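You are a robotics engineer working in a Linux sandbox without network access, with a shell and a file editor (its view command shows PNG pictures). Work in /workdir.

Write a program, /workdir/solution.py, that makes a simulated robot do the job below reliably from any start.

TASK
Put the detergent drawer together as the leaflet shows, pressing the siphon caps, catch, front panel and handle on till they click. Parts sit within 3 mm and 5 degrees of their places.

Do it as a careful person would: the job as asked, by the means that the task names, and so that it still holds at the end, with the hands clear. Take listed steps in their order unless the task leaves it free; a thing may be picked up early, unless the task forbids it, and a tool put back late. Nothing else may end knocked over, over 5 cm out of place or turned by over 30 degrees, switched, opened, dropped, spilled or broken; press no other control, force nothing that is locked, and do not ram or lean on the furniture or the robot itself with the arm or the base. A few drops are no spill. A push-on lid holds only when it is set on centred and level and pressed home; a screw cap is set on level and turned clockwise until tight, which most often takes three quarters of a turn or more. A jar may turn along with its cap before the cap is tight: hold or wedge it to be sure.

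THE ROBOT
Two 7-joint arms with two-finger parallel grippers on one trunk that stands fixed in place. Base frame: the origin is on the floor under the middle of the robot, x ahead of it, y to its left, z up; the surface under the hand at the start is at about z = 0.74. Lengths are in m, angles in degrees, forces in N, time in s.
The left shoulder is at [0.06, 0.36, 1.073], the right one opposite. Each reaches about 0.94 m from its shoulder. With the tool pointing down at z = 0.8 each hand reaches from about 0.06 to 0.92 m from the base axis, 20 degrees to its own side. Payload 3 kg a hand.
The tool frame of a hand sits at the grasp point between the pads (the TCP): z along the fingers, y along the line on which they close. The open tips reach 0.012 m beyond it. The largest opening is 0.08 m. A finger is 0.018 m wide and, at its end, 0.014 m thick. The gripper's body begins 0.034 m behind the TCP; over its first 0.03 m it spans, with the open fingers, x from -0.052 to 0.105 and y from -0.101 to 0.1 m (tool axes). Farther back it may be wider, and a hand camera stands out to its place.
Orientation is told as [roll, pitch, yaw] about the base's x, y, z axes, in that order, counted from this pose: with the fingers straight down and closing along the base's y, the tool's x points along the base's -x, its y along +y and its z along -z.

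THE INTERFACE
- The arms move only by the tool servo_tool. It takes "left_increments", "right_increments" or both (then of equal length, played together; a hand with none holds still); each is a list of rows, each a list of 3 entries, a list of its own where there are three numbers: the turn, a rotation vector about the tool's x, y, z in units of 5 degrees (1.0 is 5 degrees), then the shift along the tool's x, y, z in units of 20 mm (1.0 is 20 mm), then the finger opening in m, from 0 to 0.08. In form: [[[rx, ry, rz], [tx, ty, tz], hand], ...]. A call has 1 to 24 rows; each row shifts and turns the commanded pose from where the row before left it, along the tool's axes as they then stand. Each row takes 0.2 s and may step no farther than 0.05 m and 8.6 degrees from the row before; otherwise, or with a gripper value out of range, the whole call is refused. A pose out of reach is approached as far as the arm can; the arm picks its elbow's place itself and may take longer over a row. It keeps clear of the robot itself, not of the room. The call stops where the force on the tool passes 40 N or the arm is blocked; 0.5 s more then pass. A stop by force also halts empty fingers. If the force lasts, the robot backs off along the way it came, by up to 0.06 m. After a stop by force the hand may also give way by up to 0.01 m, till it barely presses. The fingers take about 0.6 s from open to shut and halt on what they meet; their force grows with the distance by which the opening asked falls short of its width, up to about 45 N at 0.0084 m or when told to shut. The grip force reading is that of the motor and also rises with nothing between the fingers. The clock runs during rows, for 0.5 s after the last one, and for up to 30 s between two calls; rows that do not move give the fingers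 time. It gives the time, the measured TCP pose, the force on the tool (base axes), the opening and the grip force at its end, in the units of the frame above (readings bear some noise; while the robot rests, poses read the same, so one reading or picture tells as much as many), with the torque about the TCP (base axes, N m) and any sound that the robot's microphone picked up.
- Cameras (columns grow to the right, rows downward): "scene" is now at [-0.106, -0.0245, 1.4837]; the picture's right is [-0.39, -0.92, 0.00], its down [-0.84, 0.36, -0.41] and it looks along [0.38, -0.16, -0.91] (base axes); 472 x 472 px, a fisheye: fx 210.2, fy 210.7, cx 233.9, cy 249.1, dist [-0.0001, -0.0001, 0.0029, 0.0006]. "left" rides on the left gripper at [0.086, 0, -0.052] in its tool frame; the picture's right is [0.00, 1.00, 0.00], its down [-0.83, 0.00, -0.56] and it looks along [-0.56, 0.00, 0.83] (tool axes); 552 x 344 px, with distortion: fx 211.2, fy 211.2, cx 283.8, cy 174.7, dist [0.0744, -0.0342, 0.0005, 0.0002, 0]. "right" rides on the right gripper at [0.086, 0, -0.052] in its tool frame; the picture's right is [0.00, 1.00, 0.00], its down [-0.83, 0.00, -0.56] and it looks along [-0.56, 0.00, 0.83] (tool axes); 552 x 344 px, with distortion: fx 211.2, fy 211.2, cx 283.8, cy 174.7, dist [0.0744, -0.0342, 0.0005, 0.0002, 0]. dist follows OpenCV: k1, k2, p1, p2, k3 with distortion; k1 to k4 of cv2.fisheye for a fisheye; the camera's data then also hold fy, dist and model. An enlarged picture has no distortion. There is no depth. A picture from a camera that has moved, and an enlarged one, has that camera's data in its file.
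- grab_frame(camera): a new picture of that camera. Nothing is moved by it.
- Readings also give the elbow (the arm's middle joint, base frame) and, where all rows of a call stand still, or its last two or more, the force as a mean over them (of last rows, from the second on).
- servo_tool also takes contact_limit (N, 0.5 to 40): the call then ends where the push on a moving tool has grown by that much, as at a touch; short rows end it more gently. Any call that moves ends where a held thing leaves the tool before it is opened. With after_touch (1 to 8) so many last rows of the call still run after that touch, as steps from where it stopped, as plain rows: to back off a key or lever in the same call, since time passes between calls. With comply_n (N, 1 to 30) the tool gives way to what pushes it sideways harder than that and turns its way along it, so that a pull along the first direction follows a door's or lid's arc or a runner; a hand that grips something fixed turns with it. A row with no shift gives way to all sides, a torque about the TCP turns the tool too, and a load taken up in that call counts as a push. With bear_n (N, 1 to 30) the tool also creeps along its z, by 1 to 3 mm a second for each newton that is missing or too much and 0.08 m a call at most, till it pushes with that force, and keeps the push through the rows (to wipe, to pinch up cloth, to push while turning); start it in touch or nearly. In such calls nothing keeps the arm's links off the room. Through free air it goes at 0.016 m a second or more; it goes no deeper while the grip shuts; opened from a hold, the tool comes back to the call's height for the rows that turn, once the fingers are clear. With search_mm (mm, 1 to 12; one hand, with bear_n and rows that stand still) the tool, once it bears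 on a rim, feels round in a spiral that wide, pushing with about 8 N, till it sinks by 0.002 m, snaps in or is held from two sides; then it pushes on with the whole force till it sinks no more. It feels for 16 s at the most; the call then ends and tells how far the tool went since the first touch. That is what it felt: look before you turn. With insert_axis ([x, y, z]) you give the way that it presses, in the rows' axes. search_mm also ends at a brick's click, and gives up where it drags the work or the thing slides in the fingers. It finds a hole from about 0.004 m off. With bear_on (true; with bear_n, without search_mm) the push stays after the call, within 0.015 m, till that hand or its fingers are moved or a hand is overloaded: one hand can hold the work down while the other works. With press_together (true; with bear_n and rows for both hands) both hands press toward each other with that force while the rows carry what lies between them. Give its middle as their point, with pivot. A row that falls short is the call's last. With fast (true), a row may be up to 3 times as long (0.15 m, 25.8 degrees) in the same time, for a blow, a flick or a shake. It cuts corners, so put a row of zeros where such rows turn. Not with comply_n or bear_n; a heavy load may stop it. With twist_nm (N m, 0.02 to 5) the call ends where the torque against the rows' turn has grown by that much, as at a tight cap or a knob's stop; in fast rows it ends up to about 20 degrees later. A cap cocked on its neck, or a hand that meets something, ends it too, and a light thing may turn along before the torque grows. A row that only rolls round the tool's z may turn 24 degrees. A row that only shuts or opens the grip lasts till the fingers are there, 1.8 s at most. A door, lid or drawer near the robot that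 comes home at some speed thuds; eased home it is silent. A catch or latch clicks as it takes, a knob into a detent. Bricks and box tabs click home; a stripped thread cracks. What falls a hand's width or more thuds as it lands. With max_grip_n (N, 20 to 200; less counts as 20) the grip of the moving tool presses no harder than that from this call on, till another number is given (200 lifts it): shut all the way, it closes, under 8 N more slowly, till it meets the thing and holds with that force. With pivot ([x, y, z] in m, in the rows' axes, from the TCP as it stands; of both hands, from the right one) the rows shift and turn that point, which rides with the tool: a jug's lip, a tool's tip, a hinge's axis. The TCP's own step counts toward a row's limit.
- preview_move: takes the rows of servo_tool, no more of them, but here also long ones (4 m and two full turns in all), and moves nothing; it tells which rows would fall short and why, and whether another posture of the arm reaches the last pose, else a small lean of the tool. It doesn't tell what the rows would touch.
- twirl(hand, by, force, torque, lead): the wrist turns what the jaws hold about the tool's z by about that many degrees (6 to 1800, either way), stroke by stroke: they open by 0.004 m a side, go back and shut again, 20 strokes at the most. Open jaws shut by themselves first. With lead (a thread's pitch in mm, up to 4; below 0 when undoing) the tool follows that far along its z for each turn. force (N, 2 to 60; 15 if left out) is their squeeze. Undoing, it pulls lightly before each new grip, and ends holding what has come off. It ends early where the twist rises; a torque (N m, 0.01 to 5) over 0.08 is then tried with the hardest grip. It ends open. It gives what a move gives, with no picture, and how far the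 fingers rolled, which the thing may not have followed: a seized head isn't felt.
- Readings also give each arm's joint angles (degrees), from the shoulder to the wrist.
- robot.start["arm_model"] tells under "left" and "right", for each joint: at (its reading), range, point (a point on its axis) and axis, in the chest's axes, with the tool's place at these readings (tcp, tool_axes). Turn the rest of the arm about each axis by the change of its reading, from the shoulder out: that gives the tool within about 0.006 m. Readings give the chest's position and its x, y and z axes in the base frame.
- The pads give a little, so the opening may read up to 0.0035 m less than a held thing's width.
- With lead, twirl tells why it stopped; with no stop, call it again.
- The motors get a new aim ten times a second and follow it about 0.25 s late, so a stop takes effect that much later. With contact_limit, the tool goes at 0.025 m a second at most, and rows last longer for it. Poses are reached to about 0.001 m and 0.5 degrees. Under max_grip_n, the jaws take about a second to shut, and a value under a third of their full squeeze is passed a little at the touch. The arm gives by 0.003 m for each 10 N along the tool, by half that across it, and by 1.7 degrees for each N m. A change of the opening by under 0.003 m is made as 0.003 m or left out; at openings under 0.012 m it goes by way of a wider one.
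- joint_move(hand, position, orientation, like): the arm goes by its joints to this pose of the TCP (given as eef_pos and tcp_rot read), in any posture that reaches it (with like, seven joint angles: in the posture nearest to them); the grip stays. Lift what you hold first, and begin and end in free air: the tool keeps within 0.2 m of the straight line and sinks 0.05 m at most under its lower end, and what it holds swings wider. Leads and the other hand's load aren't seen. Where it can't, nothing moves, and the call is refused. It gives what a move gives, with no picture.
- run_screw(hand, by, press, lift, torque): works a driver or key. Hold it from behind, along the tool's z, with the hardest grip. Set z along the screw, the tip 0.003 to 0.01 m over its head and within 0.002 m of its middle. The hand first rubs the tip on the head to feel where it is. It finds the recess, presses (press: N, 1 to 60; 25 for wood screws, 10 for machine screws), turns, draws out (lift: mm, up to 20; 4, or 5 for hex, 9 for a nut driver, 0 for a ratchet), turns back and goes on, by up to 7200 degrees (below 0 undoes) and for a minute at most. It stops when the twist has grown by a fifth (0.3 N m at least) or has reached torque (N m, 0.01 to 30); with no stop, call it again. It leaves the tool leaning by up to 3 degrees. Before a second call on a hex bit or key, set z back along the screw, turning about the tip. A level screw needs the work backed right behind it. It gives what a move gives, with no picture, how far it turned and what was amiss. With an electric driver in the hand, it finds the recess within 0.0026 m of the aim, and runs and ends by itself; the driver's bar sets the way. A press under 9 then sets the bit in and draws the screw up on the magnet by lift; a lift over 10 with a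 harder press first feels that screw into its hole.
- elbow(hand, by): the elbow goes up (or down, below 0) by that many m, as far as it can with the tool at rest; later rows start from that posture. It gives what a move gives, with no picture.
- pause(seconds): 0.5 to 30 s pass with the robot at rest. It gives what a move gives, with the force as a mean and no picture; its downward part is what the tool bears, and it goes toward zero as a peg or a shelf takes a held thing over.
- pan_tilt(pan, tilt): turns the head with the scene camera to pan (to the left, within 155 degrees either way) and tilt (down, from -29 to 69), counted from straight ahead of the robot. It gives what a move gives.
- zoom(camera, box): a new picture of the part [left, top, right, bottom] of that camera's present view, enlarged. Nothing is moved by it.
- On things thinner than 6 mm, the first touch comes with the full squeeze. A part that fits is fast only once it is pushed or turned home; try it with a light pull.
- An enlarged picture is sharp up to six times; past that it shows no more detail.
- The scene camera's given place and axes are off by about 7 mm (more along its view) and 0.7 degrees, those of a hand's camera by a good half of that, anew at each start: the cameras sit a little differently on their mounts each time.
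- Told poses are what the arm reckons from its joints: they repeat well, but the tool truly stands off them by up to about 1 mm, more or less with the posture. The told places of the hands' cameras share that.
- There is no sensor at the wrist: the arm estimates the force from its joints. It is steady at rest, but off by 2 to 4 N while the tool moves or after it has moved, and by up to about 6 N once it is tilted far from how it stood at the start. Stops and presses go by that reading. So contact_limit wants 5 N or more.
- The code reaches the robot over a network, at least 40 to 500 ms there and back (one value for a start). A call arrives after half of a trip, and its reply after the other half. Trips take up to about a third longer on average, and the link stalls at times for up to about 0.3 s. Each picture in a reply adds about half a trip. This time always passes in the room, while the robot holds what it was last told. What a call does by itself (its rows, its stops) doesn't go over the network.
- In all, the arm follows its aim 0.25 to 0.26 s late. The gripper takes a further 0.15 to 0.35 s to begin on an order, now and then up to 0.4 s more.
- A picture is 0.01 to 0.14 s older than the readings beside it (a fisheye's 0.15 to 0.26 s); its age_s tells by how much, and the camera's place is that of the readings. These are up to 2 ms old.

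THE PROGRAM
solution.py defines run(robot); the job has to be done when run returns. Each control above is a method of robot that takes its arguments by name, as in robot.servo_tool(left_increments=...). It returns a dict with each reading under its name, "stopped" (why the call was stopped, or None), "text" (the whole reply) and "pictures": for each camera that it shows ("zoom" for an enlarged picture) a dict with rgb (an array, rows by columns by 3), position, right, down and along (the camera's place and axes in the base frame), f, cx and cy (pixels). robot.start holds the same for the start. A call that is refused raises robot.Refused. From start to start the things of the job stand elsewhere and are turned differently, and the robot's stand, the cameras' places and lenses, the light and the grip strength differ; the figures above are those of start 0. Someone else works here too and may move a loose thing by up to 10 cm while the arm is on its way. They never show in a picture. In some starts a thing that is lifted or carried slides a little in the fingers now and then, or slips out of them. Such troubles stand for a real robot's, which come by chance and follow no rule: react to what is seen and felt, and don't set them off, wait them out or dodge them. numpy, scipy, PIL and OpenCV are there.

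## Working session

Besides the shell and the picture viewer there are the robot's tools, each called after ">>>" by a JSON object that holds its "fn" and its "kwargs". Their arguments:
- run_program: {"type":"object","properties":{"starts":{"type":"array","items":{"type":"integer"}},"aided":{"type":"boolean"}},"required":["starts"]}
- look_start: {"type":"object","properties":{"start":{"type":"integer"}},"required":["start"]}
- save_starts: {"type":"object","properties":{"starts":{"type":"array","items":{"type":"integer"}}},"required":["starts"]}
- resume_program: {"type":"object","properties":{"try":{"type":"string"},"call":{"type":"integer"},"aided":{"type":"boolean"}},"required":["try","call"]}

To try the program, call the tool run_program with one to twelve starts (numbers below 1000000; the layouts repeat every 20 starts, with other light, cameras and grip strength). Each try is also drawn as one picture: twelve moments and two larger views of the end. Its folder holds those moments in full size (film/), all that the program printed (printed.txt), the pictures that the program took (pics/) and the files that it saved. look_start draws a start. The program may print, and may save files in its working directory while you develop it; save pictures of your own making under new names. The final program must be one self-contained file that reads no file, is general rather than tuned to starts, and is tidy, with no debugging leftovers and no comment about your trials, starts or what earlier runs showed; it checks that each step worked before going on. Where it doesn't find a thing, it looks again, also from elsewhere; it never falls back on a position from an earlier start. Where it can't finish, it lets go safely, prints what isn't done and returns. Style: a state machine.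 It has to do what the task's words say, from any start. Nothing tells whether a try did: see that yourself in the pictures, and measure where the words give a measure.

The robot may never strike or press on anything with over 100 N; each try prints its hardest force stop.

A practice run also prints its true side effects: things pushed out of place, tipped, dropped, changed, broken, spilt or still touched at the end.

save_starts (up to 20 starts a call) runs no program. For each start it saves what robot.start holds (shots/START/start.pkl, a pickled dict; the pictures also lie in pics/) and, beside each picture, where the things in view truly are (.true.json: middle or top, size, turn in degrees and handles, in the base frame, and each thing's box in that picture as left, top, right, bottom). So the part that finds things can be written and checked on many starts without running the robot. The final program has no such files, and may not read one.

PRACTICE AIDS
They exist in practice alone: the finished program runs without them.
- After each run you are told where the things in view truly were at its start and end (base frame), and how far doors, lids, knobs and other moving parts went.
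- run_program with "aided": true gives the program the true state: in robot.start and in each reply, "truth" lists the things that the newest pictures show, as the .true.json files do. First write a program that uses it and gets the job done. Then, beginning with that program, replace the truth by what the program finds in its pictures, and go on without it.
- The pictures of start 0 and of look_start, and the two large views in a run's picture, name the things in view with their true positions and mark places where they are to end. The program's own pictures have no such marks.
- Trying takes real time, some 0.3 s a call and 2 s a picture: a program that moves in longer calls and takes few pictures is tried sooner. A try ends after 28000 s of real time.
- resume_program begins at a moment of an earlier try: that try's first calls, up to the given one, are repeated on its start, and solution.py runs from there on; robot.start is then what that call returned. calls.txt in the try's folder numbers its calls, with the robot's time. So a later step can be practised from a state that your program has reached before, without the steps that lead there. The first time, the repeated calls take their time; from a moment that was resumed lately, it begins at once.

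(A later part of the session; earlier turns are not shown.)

```bash
cd /workdir && cat src/40_arms.py src/50_world.py
```

```text
# ---------------------------------------------------------------- the arms

DOWN = turn("y", 180)
CAMERA_IN_TOOL = np.array([0.086, 0.0, -0.052])
OPEN, SHUT = 0.08, 0.8 * MM
PAD, TIP = 3.5 * MM, 12.3 * MM      # how far the pads' middle and the fingertips lie beyond the TCP
HAND_BALLS = np.array([(0, 0, -210, 75), (0, 0, -130, 60), (0, 60, -70, 55), (0, -60, -70, 55),
                       (90, 0, -65, 40), (0, 0, 0, 60)]) * MM


def tool_pose(position, yaw, pitch=0.0):
    return shift(*position) @ turn("z", yaw) @ DOWN @ turn("y", pitch)


@functools.cache
def hand_shape(opening_mm, whole):
    """The fingers in the tool frame; with the gripper, camera and wrist if the whole hand is wanted."""
    g = opening_mm / 2
    tip = box((-9.5, 9.5), (g, g + 14), (-5, 12.3))
    outline = [(g + 6, -5), (g + 14, -5), (g + 25, -23), (g + 25, -34), (g + 10, -34), (g + 10, -20)]
    shank = prism(outline, "x", (-10.5, 10.5))
    palm = prism(mirrored([(20, -34), (32, -70), (32, -105)]), "y", (-103, 103))
    camera = prism([(76, -60), (94, -46), (114, -72), (96, -87)], "y", (-21, 21))
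    bracket = prism([(88, -66), (88, -80), (30, -102), (30, -86)], "y", (-10, 10))
    plug = box((-53, -28), (-22, 22), (-88, -41))
    wrist = round_piece([(48, -105), (48, -260)], sides=8)
    return Shape(both(tip, "y") + both(shank, "y") + [palm, camera, bracket, plug, wrist] * whole, step=8.0)


def hand_body(pose, opening, whole=True):
    return Body(hand_shape(round(opening / MM), whole), pose)


def clearance(body, others, limit=0.03):
    """About how far the body stays from the others, told up to the limit."""
    least, centre = limit, body.centre()
    for other in others:
        if np.linalg.norm(other.centre() - centre) - other.shape.radius - body.shape.radius < least:
            for a, b in ((body.shape, other.shape), (other.shape, body.shape)):
                relative = inv(other.pose) @ body.pose if a is body.shape else inv(body.pose) @ other.pose
                points = apply(relative, a.outline)
                points = points[((points > b.low - least) & (points < b.high + least)).all(1)]
                if len(points):
                    least = min(least, b.distance(points).min())
            if least < 0:
                break
    return least


class Slipped(Exception):
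    """A hand has lost what it held."""


class Arm:
    """One arm: its readings, its kinematics and its basic moves."""

    def __init__(self, rig, name):
        self.rig, self.name, self.lens = rig, name, Lens()
        self.side = 1 if name == "left" else -1
        model, chest = rig.readings["arm_model"][name], np.array(rig.readings["chest position"])
        self.axes, self.joint_points = unit(np.array(model["axis"])), np.array(model["point"]) + chest
        self.rest, self.limits = np.radians(model["at"]), np.array(model["range"])
        self.rest_tool = shift(*(model["tcp"] + chest))
        self.rest_tool[:3, :3] = np.array(model["tool_axes"]).T
        self.shoulder = self.joint_points[0]
        self.parking = tool_pose((0.42, 0.5 * self.side, 1.05), 0)
        self.read()
        self.aim, self.opening, self.load, self.sight = self.pose, OPEN, None, None

    def read(self):
        def reading(what):
            return np.array(self.rig.readings[f"{self.name}_{what}"], float)
        self.pose = shift(*reading("eef_pos"))
        self.pose[:3, :3] = Rotation.from_euler("xyz", reading("tcp_rot"), degrees=True).as_matrix() @ DOWN[:3, :3]
        self.width, self.joints = float(reading("grip_width")), reading("joint angles")

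    def hand(self, whole=True):
        return hand_body(self.pose, self.width, whole)

    def bearing(self, point):
        return np.degrees(np.arctan2(point[..., 1] - self.shoulder[1], point[..., 0] - self.shoulder[0]))

    def distance_to(self, point):
        return np.linalg.norm((np.asarray(point) - self.shoulder)[..., :2], axis=-1)

    def lean_and_yaw(self, poses):
        """Splits orientations into a lean (rotation vector) and a yaw counted the way the wrist can turn."""
        along = poses[..., :3, 2]
        axis = np.stack([along[..., 1], -along[..., 0], 0 * along[..., 0]], -1)
        lean = unit(axis) * np.arccos(np.clip(-along[..., 2:], -1, 1))
        ahead = Rotation.from_rotvec(-lean).apply(-poses[..., :3, 0])
        lowest = self.bearing(poses[..., :3, 3]) - 45 * self.side - 180
        return lean, (np.degrees(np.arctan2(ahead[..., 1], ahead[..., 0])) - lowest) % 360 + lowest

    def _chain(self, joints):
        rotation, position = np.tile(np.eye(3), (len(joints), 1, 1)), np.zeros((len(joints), 3))
        axes, points = [], []
        for axis, point, angle in zip(self.axes, self.joint_points, (joints - self.rest).T):
            axes.append(rotation @ axis)
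            points.append(rotation @ point + position)
            cross = np.cross(np.eye(3), axis)
            angle = angle[:, None, None]
            rotation = rotation @ (np.eye(3) + np.sin(angle) * cross + (1 - np.cos(angle)) * (cross @ cross))
            position = points[-1] - rotation @ point
        tip = rotation @ self.rest_tool[:3, 3] + position
        return tip, rotation @ self.rest_tool[:3, :3], np.stack(axes, 1), np.stack(points, 1)

    def solve(self, poses):
        """Joint angles with the elbow up for each pose, and a strain that grows toward the arm's limits."""
        poses = np.asarray(poses).reshape(-1, 4, 4)
        bearing = self.bearing(poses[:, :3, 3])
        joints = np.tile([0.0, 15, 0, 120, 0, 45, 0], (len(poses), 1))
        joints[:, 0], joints[:, 6] = -self.side * bearing, self.side * (self.lean_and_yaw(poses)[1] - bearing)
        joints, ease = np.radians(joints), np.array([1, 1, 0.1, 1, 1, 1, 1])
        low = np.radians(np.maximum(self.limits[:, 0], [-180, -180, -180, 30, -180, -180, -360]))
        high = np.radians(self.limits[:, 1])
        for _ in range(22):
            tip, rotation, axes, points = self._chain(joints)
            miss = np.c_[poses[:, :3, 3] - tip, 0.1 * np.cross(rotation, poses[:, :3, :3], axis=1).sum(2)]
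            slope = np.concatenate([np.cross(axes, tip[:, None] - points), 0.2 * axes], 2) * ease[:, None]
            square = slope.transpose(0, 2, 1) @ slope + 2e-4 * np.eye(6)
            step = (slope @ np.linalg.solve(square, miss[..., None]))[..., 0] * ease
            joints = np.clip(joints + step / np.maximum(1, np.abs(step).max(1, keepdims=True) / 0.4), low, high)
        joints = np.degrees(joints)
        easy = np.array([[-120, 120], [-35, 75], [-90, 90], [58, 148], [-85, 85], [18, 150], [-185, 95]])
        beyond = np.maximum(np.maximum(easy[:, 0] - joints, joints - easy[:, 1]), 0)
        cramped = np.maximum(np.array([0.32, TABLE + 0.2]) - points[:, 5, ::2], 0)
        strain = ((beyond / 12) ** 2).sum(1) + ((cramped / (0.05, 0.02)) ** 2).sum(1)
        return joints, np.where(np.linalg.norm(miss, axis=1) < 1.5 * MM, strain, np.inf)

    def balls(self, joints):
        """Centres and radii of balls that enclose the forearm, the hand and its load at these joint angles."""
        tip, rotation, _, points = self._chain(np.radians(np.atleast_2d(joints)))
        forearm = np.stack([points[:, 3] * (1 - s) + points[:, 5] * s for s in (0, 0.33, 0.66, 1)], 1)
        hand = HAND_BALLS
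        if self.load:
            shape = self.load.shape
            hand = np.vstack([hand, np.c_[apply(self.load.local, box(*zip(shape.low, shape.high))), np.full(8, 0.015)]])
        centres = np.concatenate([forearm, tip[:, None] + hand[:, :3] @ rotation.transpose(0, 2, 1)], 1)
        return centres, np.r_[np.full(4, 0.075), hand[:, 3]]

    def apart(self, joints):
        """How far this arm stays from the other one at each of these postures."""
        other = self.rig.other(self)
        (mine, radii), (theirs, other_radii) = self.balls(joints), other.balls(other.joints)
        return (np.linalg.norm(mine[:, :, None] - theirs[0], axis=-1) - radii[:, None] - other_radii).min((1, 2))

    def between(self, start, goal, step=0.045, angle=8.0):
        """Poses from start to goal along a straight line, the goal included."""
        (lean_a, yaw_a), (lean_b, yaw_b) = self.lean_and_yaw(start), self.lean_and_yaw(goal)
        distance, direct = gap(start, goal)
        if direct < 10:
            yaw_b = yaw_a + (yaw_b - yaw_a + 180) % 360 - 180
        swing = np.hypot(yaw_b - yaw_a, np.degrees(np.linalg.norm(lean_b - lean_a))) * 1.05
        count = max(1, int(np.ceil(max(distance / step, swing / angle))))
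        return [twist(np.r_[start[:3, 3] + (goal - start)[:3, 3] * s, lean_a + (lean_b - lean_a) * s])
                @ turn("z", yaw_a + (yaw_b - yaw_a) * s) @ DOWN for s in np.arange(1, count + 1) / count]

    def play(self, poses, **options):
        """Sends the poses as rows. Returns why they were stopped, or None."""
        for first in range(0, len(poses), 24):
            path = [self.aim] + poses[first:first + 24]
            steps = [untwist(inv(a) @ b) for a, b in itertools.pairwise(path)]
            rows = [[(np.degrees(s[3:]) / 5).tolist(), (s[:3] / 0.02).tolist(), self.opening] for s in steps]
            stopped = self.rig.call("servo_tool", **{f"{self.name}_increments": rows}, **options)["stopped"]
            self.aim = path[-1]
            if stopped:
                passed = [a @ twist(step * s) for a, step in zip(path, steps) for s in np.linspace(0, 1, 12)]
                self.aim = min(passed, key=lambda pose: np.dot(gap(pose, self.pose), (1, MM)))
            distance, angle = gap(self.aim, self.pose)
            strayed = (distance > 0.012 or angle > 5) and (stopped or not options)
            if strayed or "now the measured one" in (stopped or ""):
                self.aim, stopped = self.pose, stopped or "fell short"
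            if "left the tool" in (stopped or ""):
                self.rig.call("pause", seconds=1.0)
            self.rig.check_loads()
            if stopped:
                return stopped
        return None

    def glide(self, goal, step=0.045, **options):
        return self.play(self.between(self.aim, goal, step), **options)

    def home_in(self, goal):
        """A short move through free air that also makes up for a drift between the aim and the tool."""
        for _ in range(3):
            if stopped := self.glide(goal, 0.02):
                return stopped
            distance, angle = gap(goal, self.pose)
            near = distance < 0.9 * MM and angle < 0.45
            self.aim = self.aim @ twist(untwist(inv(self.aim) @ self.pose) * (0.25 if near else 0.8))
            if near:
                break
        return None

    def lower(self, goal, limit, step=2.5 * MM):
        """A slow move that ends at a touch. Returns how far above the goal the tool then stands."""
        self.glide(goal, step, contact_limit=limit)
        if gap(self.aim, self.pose)[0] > 5 * MM:
            self.glide(self.pose)
        return self.pose[2, 3] - goal[2, 3]

    def grip(self, opening):
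        self.opening = float(np.clip(opening, 0, OPEN))
        self.play([self.aim] * 2)

    def drift(self):
        """How far the joints are from the easy posture for the present pose."""
        return np.abs(self.solve(self.aim)[0][0] - self.joints).max()

    def unfold(self, goal):
        """Goes by the joints to the easy posture at a pose high above the table."""
        angles = Rotation.from_matrix(goal[:3, :3] @ DOWN[:3, :3]).as_euler("xyz", degrees=True)
        with contextlib.suppress(self.rig.robot.Refused):
            self.rig.call("joint_move", hand=self.name, position=goal[:3, 3].tolist(),
                          orientation=angles.tolist(), like=self.solve(goal)[0][0].tolist())
            self.aim = self.pose

    def look(self, points=None):
        """A new view: the whole picture, or enlarged so that it just holds the points."""
        self.rig.check_loads()
        hands = [arm.hand(whole=arm is not self) for arm in self.rig.arms]
        if points is not None and self.sight:
            whole, pose = self.sight
            pixels = np.clip(whole.project(apply(pose @ inv(self.pose), points))[0], 0, whole.size)
            size = whole.size * np.clip(((np.ptp(pixels, axis=0) + 6) / whole.size).max(), 1 / 6, 1)
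            corner = np.clip((pixels.min(0) + pixels.max(0) - size) / 2, 0, whole.size - size)
            if size[0] < 0.92 * whole.size[0]:
                frame = np.round(np.r_[corner, corner + size]).astype(int).tolist()
                return View(self.rig.call("zoom", camera=self.name, box=frame)["pictures"]["zoom"], self.lens, hands)
        view = View(self.rig.call("grab_frame", camera=self.name)["pictures"][self.name], self.lens, hands)
        self.sight = view, self.pose
        return view


class Rig:
    """The robot: its latest readings, its two arms and the clicks that it has heard."""

    def __init__(self, robot):
        self.robot, self.readings, self.clicks = robot, dict(robot.start), 0
        self.arms = [Arm(self, name) for name in HANDS]

    def call(self, control, **arguments):
        reply = getattr(self.robot, control)(**arguments)
        self.readings.update(reply)
        for arm in self.arms:
            arm.read()
        self.clicks += bool(re.search(r"heard:.*(snap|click)", reply["text"]))
        return reply

    def check_loads(self):
        if any(arm.load and arm.width < SHUT for arm in self.arms):
            raise Slipped

    def other(self, arm):
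        return self.arms[1 - self.arms.index(arm)]


# ---------------------------------------------------------------- what is where

@dataclass(eq=False)
class Step:
    """One step of the leaflet, with its part once that has been found."""
    picture: int                # steps that the leaflet shows in one picture may be taken in any order
    name: str
    seat: np.ndarray
    places: list                # things near which to search while the part is missing
    part: Body = None
    askew: bool = False         # whether the part lies on other things rather than on the table
    doubtful: bool = False      # whether the part might also lie another way round
    views: list = ()            # close views of the part since it was last touched
    pushes: int = 0             # how often the part has been pushed since it was last lifted
    done: bool = False

    @property
    def kind(self):
        return KINDS[self.name]

    def put(self, part, askew=False):
        self.part, self.askew, self.doubtful, self.views = part, askew, False, []


def on_mat(across, yaw):
    """The doubt about a thing that is known to rest on the table."""
    return spread(across, 0.01, 0.01, yaw)


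class World:
    """The things on the table, as last seen."""

    def __init__(self):
        self.shell, self.holder = Body(SHAPES["shell"], np.eye(4)), Body(SHAPES["holder"], np.eye(4))
        self.leaflet, self.table = [], None
        self.surveyed = False       # whether the table has been looked over since a part last went missing
        self.steps = [Step(*entry, [self.shell, self.holder]) for entry in LEAFLET]
        for step in self.steps:
            step.put(Body(step.kind.shape, step.kind.stand, self.holder) if step.kind.is_plate else None)

    def parts(self, carrier):
        return [step.part for step in self.steps if step.part and step.part.carrier is carrier]

    def drawer(self):
        return [self.shell] + self.parts(self.shell)

    def known(self, but=()):
        """The modelled things that are not in a hand."""
        bodies = self.drawer() + [self.holder] + self.parts(self.holder) + self.parts(None) + self.leaflet
        return [body for body in bodies if body not in but]

    def obstacles(self, but=()):
        return self.known(but) + self.table.clutter if self.table else self.leaflet

    def stray(self):
        """A step whose part has fallen into the shell, or None."""
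        return next((step for step in self.steps if step.askew and step.part.carrier is self.shell), None)

    def forget_views(self):
        for step in self.steps:
            step.views = []

    def find_fixtures(self, views):
        """Finds the leaflet, the shell and the holder, and which way they face. Returns whether it could."""
        if leaflet := find_leaflet(views):
            self.leaflet = [leaflet]
        known = list(self.leaflet)
        for name, body in (("shell", self.shell), ("holder", self.holder)):
            found = find_box(name, views, known)
            if found is None:
                return False
            group = [body] + self.parts(body)

            def merit(pose):
                body.pose = pose
                return sum(fit(Body(one.shape, one.pose), [view], spread(5, 2, 0.3, 2),
                               known + [other for other in group if other is not one], 20)
                           for view in views for one in group)
            body.pose = max((found.pose, found.pose @ turn("z", 180)), key=merit)
            known += group
            fit(body, views, on_mat(4, 2), known)
        return True

    def settle(self, views, lenses=()):
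        """Fits the fixtures, and the lenses if given, to views of the shell. Returns how well each view suits."""
        for view in views:
            pin(view, self.shell, spread(5, 3, 0.4, 1), self.known())
        stands = {plate: plate.local for plate in self.parts(self.holder)}
        doubts = dict.fromkeys((self.shell, self.holder), on_mat(3, 1))
        doubts |= dict.fromkeys(stands, spread(1, 0.5, 0.5, 0.5))
        adjust(doubts, views, self.known(), lenses, (2 * MM, 1 * MM, 0.5 * MM, 0, 0))
        if stands:      # The plates show where the holder stands more surely than its own flat outline does.
            offset = np.median([plate.local - stand for plate, stand in stands.items()], 0)[:2, 3]
            self.holder.pose = self.holder.pose @ shift(*offset)
        for plate, stand in stands.items():
            plate.local = stand
        return [edge_score(self.shell, [view], self.known())[0] for view in views]

    def take_stock(self, views):
        """Finds the parts that rest on the table. Returns whether all parts are accounted for."""
        loose = [step for step in self.steps if step.part is None or not (step.part.carrier or step.askew)]
        loose.sort(key=lambda step: (step.kind.shape.colour == WHITE, step.part is None))
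        for step in loose:
            if step.part:
                self.lose(step)
        self.table = Table(views, self.known())
        for step in loose:
            step.put(next(iter(spot(step.kind, views, self.known(), self.table)), None))
        self.table, self.surveyed = Table(views, self.known()), True
        return all(step.part for step in self.steps)

    def sight(self, fixture, views, held=()):
        """Measures the shell or the holder anew. Returns whether it is still about where it was."""
        fixture.pose = level = on_table(*fixture.pose[:2, 3], heading(fixture.pose))
        seen = fit(fixture, views, spread(3, 0.3, 0.05, 1.5), self.known() + list(held)) > 0.25
        if not seen:
            fixture.pose = level
        return seen

    def confirm(self, views, place):
        """Whether the shell and the holder still stand where they did, as far as they are near the place."""
        near = [body for body in (self.shell, self.holder) if np.linalg.norm((body.centre() - place)[:2]) < 0.22]
        return all([self.sight(body, views) for body in near]) or self.surveyed

    def examine(self, step, view):
        """Measures a step's part in a close view before it is taken. Returns whether it was seen."""
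        kind, part, others = step.kind, step.part, self.known(but=[step.part])
        if part.carrier or step.askew:
            return fit(part, [view, *step.views], spread(1.5, 0.5, 0.7, 0.7), others) > 0.23
        choices = kind.distinct(spot(kind, [view], others, self.table, part.centre()), 4)
        choices.append(Body(part.shape, part.pose))
        choices = [body for body in choices if fit(body, [view], spread(3, 0.2, 0.1, 8), others) > 0.3]
        if not choices:
            return False
        step.views = [view] + step.views[:3]
        merits = {body: support(body, step.views, others) for body in choices}
        best, *rivals = kind.distinct(sorted(choices, key=merits.get, reverse=True), 2)
        step.doubtful = any(merits[rival] > 0.75 * merits[best] for rival in rivals)
        part.pose = kind.nearest(best.pose, part.pose)
        return True

    def lose(self, step):
        """Forgets a part that isn't where it should be."""
        step.places = [Body(step.part.shape, step.part.pose), self.shell, self.holder]
        step.put(None)
        self.surveyed = False

    def depth_in_guides(self, step, pose):
        """The seat that the part at this pose would take, and its height over that; None if it is off its guides."""
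        local = inv(self.shell.pose) @ pose
        seat = step.kind.nearest(step.seat, local)
        *aside, above = (local - seat)[:3, 3]
        upright = gap(local, seat)[1] < (20 if step.name == "cap" else 4)
        return (seat, above) if upright and np.linalg.norm(aside) < 2.5 * MM and above > -3 * MM else None

    def find(self, step, views, place):
        """Finds a missing part near the place, however it lies. Returns whether it could."""
        kind, others, merits = step.kind, self.known(), {}
        fallen = replace(kind, rests=[*kind.rests, *kind.falls])
        level = kind.distinct(spot(fallen, views, others, self.table, place), 6)

        def weigh(bodies):
            for body in bodies:
                doubt = spread(3, 0.2, 0.1, 8) if body in level else spread(3, 3, 4, 4)
                if np.linalg.norm((body.centre() - place)[:2]) < 0.2 and fit(body, views, doubt, others, 20) > 0.23:
                    sunk = max(TABLE - body.corners()[:, 2].min(), -clearance(body, others))
                    if sunk < 2.5 * MM or self.depth_in_guides(step, body.pose):
                        merits[body] = support(body, views, others) * (1.1 if body in level else 1)
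        weigh(level + kind.distinct(Search(kind.shape, views, others, place).guesses(), 16))
        weigh(Body(kind.shape, raised(self.shell.pose @ step.seat, by * MM)) for by in (0, 6, 12))
        if kind.is_plate:
            weigh(Body(kind.shape, self.holder.pose @ kind.stand @ shift(by * MM)) for by in range(-36, 37, 12))
        for body in sorted(merits, key=merits.get)[-1:]:
            about = body.pose @ shift(*kind.shape.middle)
            weigh(Body(kind.shape, about @ twist(np.r_[0, 0, 0, face]) @ shift(*-kind.shape.middle))
                  for face in FACES.as_rotvec())
        best = max(merits, key=merits.get, default=None)
        if best is None or merits[best] < 0.02 * len(views):
            return False
        if step.name == "cap" and best not in level:
            spins = (best.pose @ turn("z", spin) for spin in range(0, 180, 2))
            best.pose = min(spins, key=lambda pose: abs(pose[:3, 0] @ self.shell.pose[:3, 0]))
        step.put(best, best not in level)
        step.views = views
        self.table.clutter = [heap for heap in self.table.clutter if clearance(best, [heap]) > 0]
        seat, above = self.depth_in_guides(step, best.pose) or (None, np.inf)
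        if above < (kind.loose if step.pushes < 2 else 3) * MM:
            step.put(Body(kind.shape, seat, self.shell))
        elif step.askew and (np.abs(apply(inv(self.shell.pose), best.centre())) < self.shell.shape.high)[:2].all():
            best.ride(self.shell)
        return True
```

```bash
cd /workdir && cat src/60_planner.py
```

```text
# ---------------------------------------------------------------- planning

HOVER = 0.06        # the height over a grasp from which the hand looks and comes down
TUCK = 0.03         # how far the fingers go along their own axis to get under an overhang
CRUISE = 0.11       # the height over the table that hands and loads keep while they travel
PLAIN = 16          # a plain hold leans by no more than this from the part's own upright
CLOSING = {"x": turn("z", 90), "y": np.eye(4), "z": turn("x", 90), "yz": turn("x", -47)}

# What the planner allows: the arm's strain, the hand's clearance, and how much wider than a part the fingers open.
Limits = collections.namedtuple("Limits", "strain margin slack")
EASY, TIGHT = Limits(4, 2.5 * MM, 12 * MM), Limits(16, 0.0, 7 * MM)
# The stops that a part may make on its way to its seat: in the other hand, or on the table.
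HANDED, UPRIGHT, LYING = "handed", "upright", "lying"
TABLE_WAYS = [(), (UPRIGHT,), (LYING, UPRIGHT), (HANDED,), (HANDED, UPRIGHT), (UPRIGHT, UPRIGHT)]
AIR_WAYS = [(), (HANDED,), (LYING, HANDED)]


@dataclass(eq=False)
class Move:
    """One arm takes a body and lets go of it somewhere else."""
    arm: Arm
    body: Body
    hold: np.ndarray            # the tool in the body's frame
    ease: np.ndarray            # how the tool stands off that till the fingers turn the body
    width: float                # of the body between the pads
    opening: float              # of the fingers while they come and go
    cost: float
    goal: np.ndarray = None     # the body's pose on release; None if it goes to its seat
    rest: np.ndarray = None     # the pose in which it then comes to rest; for a seat, in the shell's frame
    early: float = 0.0          # how far above the seat the fingers let go
    then: object = None         # the other hand's move, if that takes the body over at the goal
    tuck: float = 0.0           # how far the fingers go in along their own axis, under an overhang

    @property
    def is_thin(self):
        return self.width < 0.01

    @property
    def play(self):
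        """By how many degrees the body may be canted between the pads."""
        return 0.2 if self.is_thin else 0.7

    def tool(self, back=0.0):
        """The tool's pose for taking the body, or so far back from it."""
        along = back if isinstance(self.body.carrier, Arm) else np.clip(back, 0, self.tuck)
        return backed(self.body.pose @ self.hold @ shift(z=-along), back - along) @ self.ease

    def square_up(self):
        """A thin part can only slide and swing between the flat pads: takes any cant out of its pose."""
        slip = untwist(self.body.local @ self.hold) * (1, 1, 1, 0, 1, 0)
        self.body.local = twist(slip) @ inv(self.hold)

    def righted(self, share):
        """The poses of body and tool when the fingers have raised the body so far, about its lowest corner."""
        corners, aligned = self.body.corners(), self.body.pose @ self.hold
        foot, pads = shift(*corners[corners[:, 2].argmin()]), apply(aligned, (0, 0, PAD))
        swing = foot @ twist(np.r_[0, 0, 0, aligned[:3, :3] @ untwist(self.ease)[3:] * share]) @ inv(foot)
        return swing @ self.body.pose, shift(*(apply(swing, pads) - pads)) @ aligned @ self.ease


def backed(tool, by):
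    """The tool drawn back as steeply as its pads can slide along what is between them."""
    return shift(*unit((0, 0, 1) - tool[:3, 1] * tool[2, 1]) * by) @ tool


def tuck_under(body, tool, opening):
    """How far the fingers must draw back along their own axis before they can rise past the body."""
    rising = (hand_body(backed(tool, by), opening, False) for by in (0.015, 0.03, 0.045))
    return TUCK * (lean_of(tool) > PLAIN and any(clearance(fingers, [body], MM) < 0 for fingers in rising))


def strains(arm, poses):
    """The arm's strain at each pose; equal poses are solved once."""
    rounded = np.reshape(poses, (-1, 16)).round(4) + 0.0
    _, first, index = np.unique(rounded, axis=0, return_index=True, return_inverse=True)
    return arm.solve(np.array(poses)[first])[1][index.ravel()]


def strains_with_hover(arm, tools):
    return strains(arm, list(tools) + [backed(tool, HOVER) for tool in tools]).reshape(2, -1).max(0)


def has_room(tool, opening, others, margin=EASY.margin, sink=MM):
    """Whether the hand fits there. Only the fingertips may touch the table."""
    hand = hand_body(tool, opening)
    heights = hand.corners()[:, 2] - TABLE
    return heights.min() > -sink and heights[16:].min() > margin and clearance(hand, others, 3 * MM) > margin


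@functools.cache
def pad_poses(kind, count):
    """Every way for the pads to meet the part at its first so many grips, each with its width and the grip's number."""
    ways = {}
    for number, (point, axis, width) in enumerate(kind.grips[:count]):
        for spin, lean, flip in itertools.product(kind.turns, np.arange(-180, 180, 7.5), (0, 180)):
            pads = turn("z", spin) @ shift(*np.array(point) * MM) @ CLOSING[axis]
            pads = pads @ DOWN @ turn("y", lean) @ turn("z", flip)
            ways.setdefault((pads.round(5) + 0.0).tobytes(), (pads, width * MM, number))
    return list(ways.values())


def is_plain(pads):
    return pads[2, 2] < -np.cos(np.radians(PLAIN))


def can_take(body, tool, opening, others, margin):
    """Whether the hand has room round the body. The fingertips may touch what it lies on."""
    grazing = abs(hand_body(tool, opening, False).corners()[:, 2].min() - body.corners()[:, 2].min()) < 0.6 * MM
    return has_room(raised(tool, grazing * (margin + 1.5 * MM)), opening, others, margin)


def easings(kind, slope, width):
    """By how much the fingers may come in more upright than the faces that they are to hold."""
    if not kind.is_plate:
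        return [0] + [np.clip(slope, -18, 18)] * int(12 < abs(slope) < 62)
    return [0] + [slope - np.sign(slope) * left for left in (35, 20, 5) if width < 0.01 and 8 < abs(slope) - left < 60]


def lifts(kind, pads, tool, width, floor):
    """How far above the grip's middle the hand may stop. Its fingertips touch the floor only for a thin part."""
    below = floor - hand_body(tool, width + EASY.slack, False).corners()[:, 2].min()
    if pads[2, 3] > floor + 7.2 * MM:
        return [by for by in max(0.0, below + 2 * MM) + np.array([0, 3 * MM]) if by < 8 * MM]
    return [max(0.0, below - 0.5 * MM)] if below < 13.5 * MM and (lean_of(tool) < 9 or not kind.is_plate) else []


def holds(kind, pose, plain):
    """The ways to take a part at the pose: (hold, ease, width, room needed between the fingers, cost)."""
    floor = apply(pose, kind.shape.corners)[:, 2].min()
    steepest = 0.12 if floor < TABLE + MM and not kind.is_plate else 0.96
    for local, width, number in pad_poses(kind, 1 if plain else None):
        pads = pose @ local
        if abs(pads[2, 1]) > steepest or pads[2, 2] > -0.28 or (plain and not is_plain(local)):
            continue
        slope = np.degrees(np.arcsin(pads[2, 1]))
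        level = pads[:3, :3].T @ unit(np.cross((0, 0, 1), pads[:3, 1]))
        for eased in easings(kind, slope, width):
            ease = shift(z=PAD) @ twist(np.r_[0, 0, 0, level * np.radians(eased)]) @ shift(z=-PAD)
            tool = pads @ shift(z=-PAD) @ ease
            if lean_of(tool) < 54 and tool[2, 2] < 0 and abs(slope - eased) < 45:
                span = width + kind.is_plate * 2 * (TIP - PAD) * abs(np.tan(np.radians(eased)))
                for by in {by for base in (TABLE, max(TABLE, floor)) for by in lifts(kind, pads, tool, span, base)}:
                    cost = (lean_of(tool) / 25) ** 2 + 80 * by + (eased / 15) ** 2
                    cost += (number > 1 and kind is not SHELL) * (1 + (local[0, 3] / 0.06) ** 2)
                    yield inv(pose) @ raised(tool, by) @ inv(ease), ease, width, span, cost


class Planner:
    """Chooses arms, holds, resting places, paths and points of view."""

    def __init__(self, rig, world):
        self.rig, self.world, self.limits = rig, world, EASY
        self.cornered = False       # whether only the last resort is left
        self.misses = []            # tool poses at which the fingers have shut in vain

    def picks(self, kind, body, others, plain=False, most_strain=None):
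        """The moves by which an arm can take the body, the easiest first."""
        ways = [Move(None, body, hold, ease, width, min(OPEN, span + self.limits.slack), cost)
                for hold, ease, width, span, cost in holds(kind, body.pose, plain)]
        tools = [body.pose @ way.hold @ way.ease for way in ways]

        @functools.cache
        def room(i):
            way, tool = ways[i], tools[i]
            shut = way.righted(1)[1] if kind.is_plate else tool
            if (self.misses_at(tool) > 1 or not can_take(body, tool, way.opening, others + [body], self.limits.margin)
                    or not can_take(body, shut, way.width, others, 0.0)):
                return False
            way.tuck = tuck_under(body, tool, way.opening)
            return not way.tuck or all(has_room(way.tool(back), way.opening, others + [body], 0.0)
                                       for back in (TUCK, 0.045, HOVER))
        moves = []
        for arm in self.rig.arms:
            if tools and arm.distance_to(body.centre()) < 1.0:
                across = (min(0.0, arm.side * body.centre()[1]) / 0.2) ** 2
                moves += [replace(way, arm=arm,
                                  cost=way.cost + across + strain + 3 * self.misses_at(tools[i]) + 80 * way.tuck)
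                          for i, (way, strain) in enumerate(zip(ways, strains_with_hover(arm, tools)))
                          if strain < (most_strain or self.limits.strain) and room(i)]
        return sorted(moves, key=lambda move: move.cost)

    def misses_at(self, tool):
        return sum(np.dot(gap(tool, miss), (1 / 0.012, 1 / 25)) < 1 for miss in self.misses)

    def seat_holds(self, step):
        """The plain holds with which an arm could let go of the step's part at its seat."""
        kind, world = step.kind, self.world
        seated = Body(kind.shape, raised(world.shell.pose @ step.seat, kind.loose / 2 * MM))
        if clearance(seated, world.obstacles(but=world.drawer() + [step.part]), 8 * MM) < 7 * MM:
            return []
        return self.picks(kind, seated, world.obstacles(but=[step.part]), True, 1.5)

    def pushing(self, step):
        """A move whose arm and hold suit a push on the step's seated part, or None."""
        above = Body(step.part.shape, raised(step.part.pose, step.kind.loose * MM))
        return next(iter(self.picks(step.kind, above, self.world.obstacles(but=[step.part]), True, 6)), None)

    def reseating(self, step, move):
        """The move, amended for the way the part really sits in the hand; None if it can't be seated so."""
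        others, hold = self.world.obstacles(), inv(step.part.local)
        for early in np.linspace(move.early, step.kind.loose * MM, 4):
            tool = raised(self.world.shell.pose @ move.rest @ hold, early)
            if has_room(tool, move.opening, others, MM) and strains_with_hover(move.arm, [tool])[0] < 6:
                return replace(move, early=early)
        return None

    def seating(self, step, picks):
        """The best way to go on from one of these picks to the seat, or None."""
        kind, shell, others = step.kind, self.world.shell, self.world.obstacles(but=[step.part])
        seats = [step.seat @ turn("z", spin) for spin in kind.turns]
        for early in np.array([0, 0.5, 1]) * kind.loose * MM:
            options = []
            for arm in self.rig.arms:
                ways = list(itertools.product([pick for pick in picks if pick.arm is arm][:240 // len(seats)], seats))
                tools = np.array([raised(shell.pose @ seat @ pick.hold, early) for pick, seat in ways])
                if ways:
                    across = (min(0.0, arm.side * (shell.pose @ step.seat)[1, 3]) / 0.2) ** 2
                    options += [(pick.cost + across + strain + (lean_of(tool) / 11) ** 2 + abs(yaw) / 400,
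                                 tool, pick, seat)
                                for (pick, seat), tool, strain, yaw
                                in zip(ways, tools, strains_with_hover(arm, tools), arm.lean_and_yaw(tools)[1])
                                if strain < (1.5 if lean_of(tool) < PLAIN else 3) and tool[2, 2] < -0.5]
            for cost, tool, pick, seat in sorted(options, key=lambda option: option[0])[:60]:
                if has_room(tool, pick.opening, others):
                    return replace(pick, cost=cost, rest=seat, early=early)
        return None

    def free_spots(self, shape, others):
        """The places on the table with the most room for the shape, and how much room each has to spare."""
        spots = box(np.arange(0.34, 0.8, 0.03), np.arange(-0.57, 0.6, 0.03), [TABLE + 4 * MM])
        room = [body.distance(spots) for body in others] + [self.world.table.inland(spots) - 0.02]
        spare = np.min(room, 0) - shape.radius
        roomy = spare > min(0.015, spare.max() - 0.01)
        return spots[roomy], spare[roomy]

    def landings(self, kind, picks, attitudes):
        """The best few ways to set a part down from these picks: (cost, pick, its attitude in the hand and at rest).
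        It may be let go a little askew, so that the hand leans less; a plate falls flat from any slant."""
        ways = []
        for pick, attitude, level in itertools.product(picks, attitudes, range(3)):
            tool, slant = attitude @ pick.hold, level * (30 if kind.is_plate and lean_of(attitude) > 45 else 5)
            if tool[2, 2] < -np.cos(np.radians(55 + slant)):
                held = twist(np.r_[0, 0, 0, unit(np.cross(tool[:3, 2], (0, 0, -1))) * np.radians(slant)]) @ attitude
                ways.append((pick.cost + level ** 2 + (lean_of(held @ pick.hold) / 25) ** 2, pick, held, attitude))

        def roomy(way):
            _, pick, held, attitude = way
            settled = [] if kind.is_plate else [Body(kind.shape, resting(kind.shape, attitude, 0, 0, 0))]
            return has_room(resting(kind.shape, held, 0, 0, 0) @ pick.hold, pick.opening, settled)
        return list(itertools.islice(filter(roomy, sorted(ways, key=lambda way: way[0])), 5))

    def set_downs(self, step, body, picks, attitudes):
        """Ways to set the part down from these picks in one of the attitudes, handy for its seat, the best first."""
        shape, seat = body.shape, (self.world.shell.pose @ step.seat)[:3, 3]
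        others = self.world.obstacles(but=[step.part])
        finisher = min(self.rig.arms, key=lambda arm: arm.distance_to(seat))
        spots, spare = self.free_spots(shape, others)
        options = []
        for arm in self.rig.arms:
            awkward = sum(((a.distance_to(spots) - 0.56) / 0.14) ** 2 for a in (arm, finisher))
            awkward -= 20 * np.minimum(spare, 0.08)
            awkward += 1.5 * (np.linalg.norm(spots - body.centre(), axis=1) + np.linalg.norm(spots - seat, axis=1))
< truncated lines 265-306 >
...t)
                goal, strain = self.meeting(pick, take)
                yield replace(pick, goal=goal, rest=goal, then=take) if strain < self.limits.strain else None

    def onward(self, step, body, picks, stops):
        """The first move of a way from one of these picks to the seat, with these stops; None if there is none."""
        kind = step.kind
        if not stops:
            return self.seating(step, picks)
        if stops[0] == HANDED:
            moves = filter(None, itertools.islice(self.hand_overs(kind, picks, not (stops[1:] or kind.is_plate)), 60))
            moves = (replace(move, then=self.onward(step, body, [move.then], stops[1:])) for move in moves)
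            return next((move for move in moves if move.then), None)
        attitudes = kind.standing() if stops[0] == UPRIGHT else kind.lying()
        moves = itertools.islice(self.set_downs(step, body, picks, attitudes), 6)
        return next((move for move in moves if self.next_move(step, Body(body.shape, move.rest), [stops[1:]])), None)

    def next_move(self, step, body, ways):
        """The first move of the first of these ways that leads to the step's seat, or None."""
        others = self.world.obstacles(but=[step.part])
        picks = functools.cache(lambda plain: self.picks(step.kind, body, others, plain))
        for stops in ways:
            plain = not stops and (not step.kind.is_plate or bool(picks(True)) or body.carrier is self.world.holder)
            if picks(plain) and (move := self.onward(step, body, picks(plain), stops)):
                return move
        return None

    def advance(self, step):
        """The next move of the step's own part, or None if there is no way as things stand."""
        if any(other.picture < step.picture and not other.done for other in self.world.steps):
            return next(self.removals(step), None) or self.drag(step)
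        ways = AIR_WAYS if step.kind.is_plate else TABLE_WAYS
        if step.name == "insert" and step.part.pose[2, 2] < 0.7:    # Its roof would catch on fingers that stand it up.
            ways = dict.fromkeys(AIR_WAYS + TABLE_WAYS)
        if step.part.carrier is self.world.holder and self.limits is EASY:
            ways = [()]
        return (self.next_move(step, step.part, ways) or self.drag(step)) if self.seat_holds(step) else None

    def open_spot(self, arm):
        """The pose in which the arm's load would touch the table at a free place, with the hand upright."""
        load, others = arm.load, self.world.obstacles()
        spots, spare = self.free_spots(load.shape, others)
        awkward = np.abs(arm.distance_to(spots) - 0.55) + 0.3 * np.linalg.norm(spots - load.centre(), axis=1)
        awkward -= 2 * np.minimum(spare, 0.09)
        goals = [resting(load.shape, DOWN @ load.local, x, y, yaw)
                 for x, y, _ in spots[np.argsort(awkward)[:12]] for yaw in range(0, 360, 45)]
        tools = [raised(goal, 0.01) @ inv(load.local) for goal in goals]
        faults = [strain + gap(tool, arm.pose)[1] / 180 + 100 * (not has_room(tool, OPEN, others, sink=0.03))
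                  for tool, strain in zip(tools, strains_with_hover(arm, tools))]
        return goals[np.argmin(faults)]

    def opens_way(self, step, poses):
        """Whether the step could go on if some bodies stood at other poses."""
        before = {body: body.local for body in poses}
        for body, pose in poses.items():
            body.pose = pose
        move = self.advance(step)
        for body, local in before.items():
            body.local = local
        return move is not None

    def removals(self, step):
        """Moves that take the step's part from where it is: to any free place, best to one where it stands."""
        picks = self.picks(step.kind, step.part, self.world.obstacles(but=[step.part]))
        for attitudes in (step.kind.standing(), step.kind.lying()):
            yield from itertools.islice(self.set_downs(step, step.part, picks, attitudes), 4)

    def neighbours(self, step):
        """Groups of loose parts that might be in the step's way."""
        world, places = self.world, [step.part.centre(), (self.world.shell.pose @ step.seat)[:3, 3]]
        near = [other for other in world.steps if other is not step and other.part and other.part not in world.drawer()
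                and np.linalg.norm(other.part.centre() - places, axis=1).min() < 0.25]
        plates = [other for other in near if other.part.carrier is world.holder]
        return [[other] for other in near] + [plates[:count] for count in range(2, len(plates) + 1)]

    def undoable(self):
        """Groups of seated parts that can be taken out again, the last one first."""
        seated = [step for step in reversed(self.world.steps) if step.done and not step.kind.bite]
        return [[step] for step in seated[1:-1]] + [seated[:count + 1] for count in range(len(seated))]

    def clear_away(self, step, groups):
        """A move that takes a part of one of these groups out of the step's way, or None."""
        for group in groups:
            gone = {other.part: raised(other.part.pose, -1) for other in group}
            if self.opens_way(step, gone):
                for other in group[:1] if group[0].done else group:
                    if other.picture == step.picture and not other.done and (move := self.advance(other)):
                        return move
                    for move in self.removals(other):
                        if self.opens_way(step, gone | {other.part: move.rest}):
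                            return move
        return None

    def touches(self, part, others):
        """The moves that set shut fingertips on top of the part, each with the point that it touches."""
        points, normals, _ = part.shape.surface(80, np.random.default_rng(0))
        tops = apply(part.pose, points[normals @ part.pose[2, :3] > 0.5])
        ways = list(itertools.product(tops, range(0, 360, 20), (0, -30, 30)))
        tools = [tool_pose(point, yaw, pitch) @ shift(np.sign(pitch) * 9.5 * MM, 0, -TIP) for point, yaw, pitch in ways]
        return [(Move(arm, part, inv(part.pose) @ tool, np.eye(4), 0.0, 0.0, strain + abs(pitch) / 10), point)
                for arm in self.rig.arms
                for (point, _, pitch), tool, strain in zip(ways, tools, strains_with_hover(arm, tools))
                if strain < self.limits.strain and has_room(raised(tool, 3 * MM), 0.0, others + [part], MM)]

    def drag(self, step):
        """A move that draws a loose part under the fingertips away from other things or into reach, or None.
        Inside the shell only a cap is drawn, and rolled if possible: the shell tends to follow what slides in it."""
        part, others = step.part, self.world.obstacles(but=[step.part])
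        floor, lengths, lift = 2.5 * MM, (0.06, 0.12, 0.2), 0.0
        bearings = [turn("z", bearing)[:3, 0] for bearing in range(0, 360, 8)]
        if part.carrier and step.name == "cap":
            floor, lengths, lift = 6.5 * MM, (0.015, 0.03, 0.05), 0.03
            bearings = [bearing for bearing in bearings if self.cornered or abs(bearing @ part.pose[:3, 2]) < 0.6]
        if part.corners()[:, 2].min() > TABLE + floor or (self.limits is EASY and not step.kind.is_plate):
            return None

        def room(pose, by, limit):
            return clearance(Body(part.shape, raised(pose, by)), others, limit)

        def handiness(pose):
            reach = min(arm.distance_to(apply(pose, part.shape.middle)) for arm in self.rig.arms)
            return room(pose, lift, 0.09) - 2 * max(0.0, abs(reach - 0.56) - 0.2)
        now, ways = handiness(part.pose), []
        for length, bearing in itertools.product(lengths, bearings):
            path = [shift(*bearing * way) @ part.pose for way in np.arange(length, MM, -lengths[0] / 3)]
            gain = handiness(path[0]) - now
            if gain > lengths[0] / 4 and self.world.table.inland(apply(path[0], part.shape.corners)).min() > 0.03:
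                if all(room(pose, 4 * MM, MM) > 0 for pose in path):
                    ways.append((0.2 * length - gain, bearing, path))
        touches = self.touches(part, others) if ways else []
        for _, bearing, path in sorted(ways, key=lambda way: way[0])[:20]:
            # So that the part neither tips nor spins, the push should meet the table under its middle.
            astray = [np.linalg.norm((point + 0.5 * (point[2] - TABLE) * bearing - part.centre())[:2])
                      for _, point in touches]
            for i in np.argsort([move.cost + 60 * off for (move, _), off in zip(touches, astray)])[:100]:
                move, tools = touches[i][0], [pose @ touches[i][0].hold for pose in path]
                if (all(has_room(tool, 0.0, others, MM) for tool in tools)
                        and strains(move.arm, tools).max() < self.limits.strain):
                    return replace(move, goal=path[0], rest=path[0])
        return None

    def plan(self, step):
        """The next move for the step, or None. The arms go toward their limits only where nothing else will do."""
        self.cornered = False
        for self.limits in (EASY, TIGHT):
            if move := self.advance(step) or self.clear_away(step, self.neighbours(step)) or self.slide(step):
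                return move
        for self.cornered in (False, True) if step.askew else ():
            if move := (self.cornered and self.advance(step)) or self.clear_away(step, self.undoable()):
                return move
        return None

    def reach_excess(self, shell_poses):
        """For each pose of the shell: how far the worst remaining seat lies beyond an arm's easy reach."""
        excess = []
        for step in self.world.steps:
            if not step.done:
                arms = self.rig.arms
                if step.part and step.part.carrier is self.world.holder:
                    arms = [min(arms, key=lambda arm: arm.distance_to(step.part.centre()))]
                seats = (shell_poses @ step.seat)[:, :3, 3]
                excess.append(np.min([np.abs(arm.distance_to(seats) - 0.56) - 0.16 for arm in arms], 0))
        return np.maximum(np.max(excess, 0), 0)

    def slide(self, step):
        """A move that slides the shell to where the step can be done, or None."""
        world, shell, start = self.world, self.world.shell, self.world.shell.pose
        others = world.obstacles(but=world.drawer())
        picks = [pick for pick in self.picks(SHELL, shell, world.obstacles(but=[shell])) if lean_of(pick.hold) < 24]
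        shifts = np.arange(-0.22, 0.23, 0.02)
        steps = np.array(list(itertools.product(shifts, shifts, range(-90, 91, 15))))
        goals = np.array([shift(x, y) @ start @ turn("z", yaw) for x, y, yaw in steps])
        costs = 6 * self.reach_excess(goals) + np.hypot(steps[:, 0], steps[:, 1]) + np.abs(steps[:, 2]) / 500
        tried = [np.zeros(3)]
        for i in np.argsort(costs)[:3000]:
            x, y, yaw = steps[i]
            path = (Body(shell.shape, shift(x * s, y * s) @ start @ turn("z", yaw * s)) for s in (1, 0.75, 0.5, 0.25))
            if np.linalg.norm((steps[i] - tried) / (0.035, 0.035, 20), axis=1).min() < 1 or len(tried) > 30:
                continue
            if all(world.table.inland(b.corners()).min() > 0.02 and clearance(b, others, 0.012) > 0.01 for b in path):
                tried.append(steps[i])
                pick = next((p for p in picks if strains(p.arm, [goals[i] @ p.hold])[0] < 3
                             and has_room(goals[i] @ p.hold, p.opening, others)), None)
                if pick and self.opens_way(step, {shell: goals[i]}):
                    return replace(pick, goal=goals[i], rest=goals[i])
        return None

    def bulk(self, arm, tool):
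        """The hand and its load at a pose."""
        return [hand_body(tool, arm.opening)] + ([Body(arm.load.shape, tool @ arm.load.local)] if arm.load else [])

    def headroom(self, arm, tool):
        """How far the hand and its load are above the height at which they can travel."""
        top = max([TABLE + CRUISE] + [part.corners()[:, 2].max() + 0.02 for part in self.world.parts(None)])
        return min(body.corners()[:, 2].min() for body in self.bulk(arm, tool)) - top

    def passes_leaflet(self, arm, tool, margin):
        return all(clearance(body, self.world.leaflet, 2 * margin) > margin for body in self.bulk(arm, tool))

    def route(self, arm, goal):
        """Poses that lead up, over everything on the table and down to the goal."""
        start = arm.aim
        if np.linalg.norm((goal - start)[:2, 3]) < 0.02 and gap(start, goal)[1] < 10:
            return arm.between(start, goal)
        inward = shift(-0.09, 0, 0.02)
        for drawn_in in (False, True):
            ends = [raised(pose, max(0.0, -self.headroom(arm, pose))) for pose in (start, goal)]
            sag = max(0.0, -min(self.headroom(arm, pose) for pose in arm.between(*ends)))
            up, over = (raised(pose, sag) for pose in ends)
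            stations = [start, up] + [inward @ up, inward @ over] * drawn_in + [over, goal]
            path = [pose for a, b in itertools.pairwise(stations)
                    for pose in arm.between(a, b) + [b] * (b is up or b is over)]
            if strains(arm, path).max() < 8 and all(self.passes_leaflet(arm, pose, 0.01) for pose in path[:-1]):
                break
        return path

    def crowds(self, arm, path):
        """Whether the path comes near the other arm."""
        return arm.apart(arm.solve(path)[0]).min() < 0.04

    def vantage(self, arm, target, distances, elevations, fault, alone=False):
        """The best tool pose for a look at the target, given what is faulty about each eye point; None if none."""
        tools = [arm.aim]
        for bearing, distance, elevation in itertools.product(range(0, 360, 20), distances, elevations):
            eye = target + apply(turn("z", bearing) @ turn("y", -elevation), (distance, 0, 0))
            tool = tool_pose((0, 0, 0), bearing + 180, np.clip(elevation - 54, -12, 25))
            tools.append(shift(*(eye - apply(tool, CAMERA_IN_TOOL))) @ tool)
        joints, strain = arm.solve(tools)
        usable = (strain < 1.5) & (alone | (arm.apart(joints) > 0.05))
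        sight = unit(apply(inv(arm.aim), target) - CAMERA_IN_TOOL)
        usable[0] &= abs(sight[1]) < 0.15 and -0.9 < sight[0] < 0
        costs = {}
        for i in np.flatnonzero(usable):
            if self.headroom(arm, tools[i]) > 0 and self.passes_leaflet(arm, tools[i], 0.03):
                distance, angle = gap(tools[i], arm.aim)
                effort = strain[i] + 0.5 * distance + angle / 600 + 0.15 * (i > 0)
                costs[i] = fault(apply(tools[i], CAMERA_IN_TOOL)) + effort
        for i in sorted(costs, key=costs.get)[:6]:
            if i == 0 or alone or not self.crowds(arm, self.route(arm, tools[i])):
                return tools[i]
        return None
```

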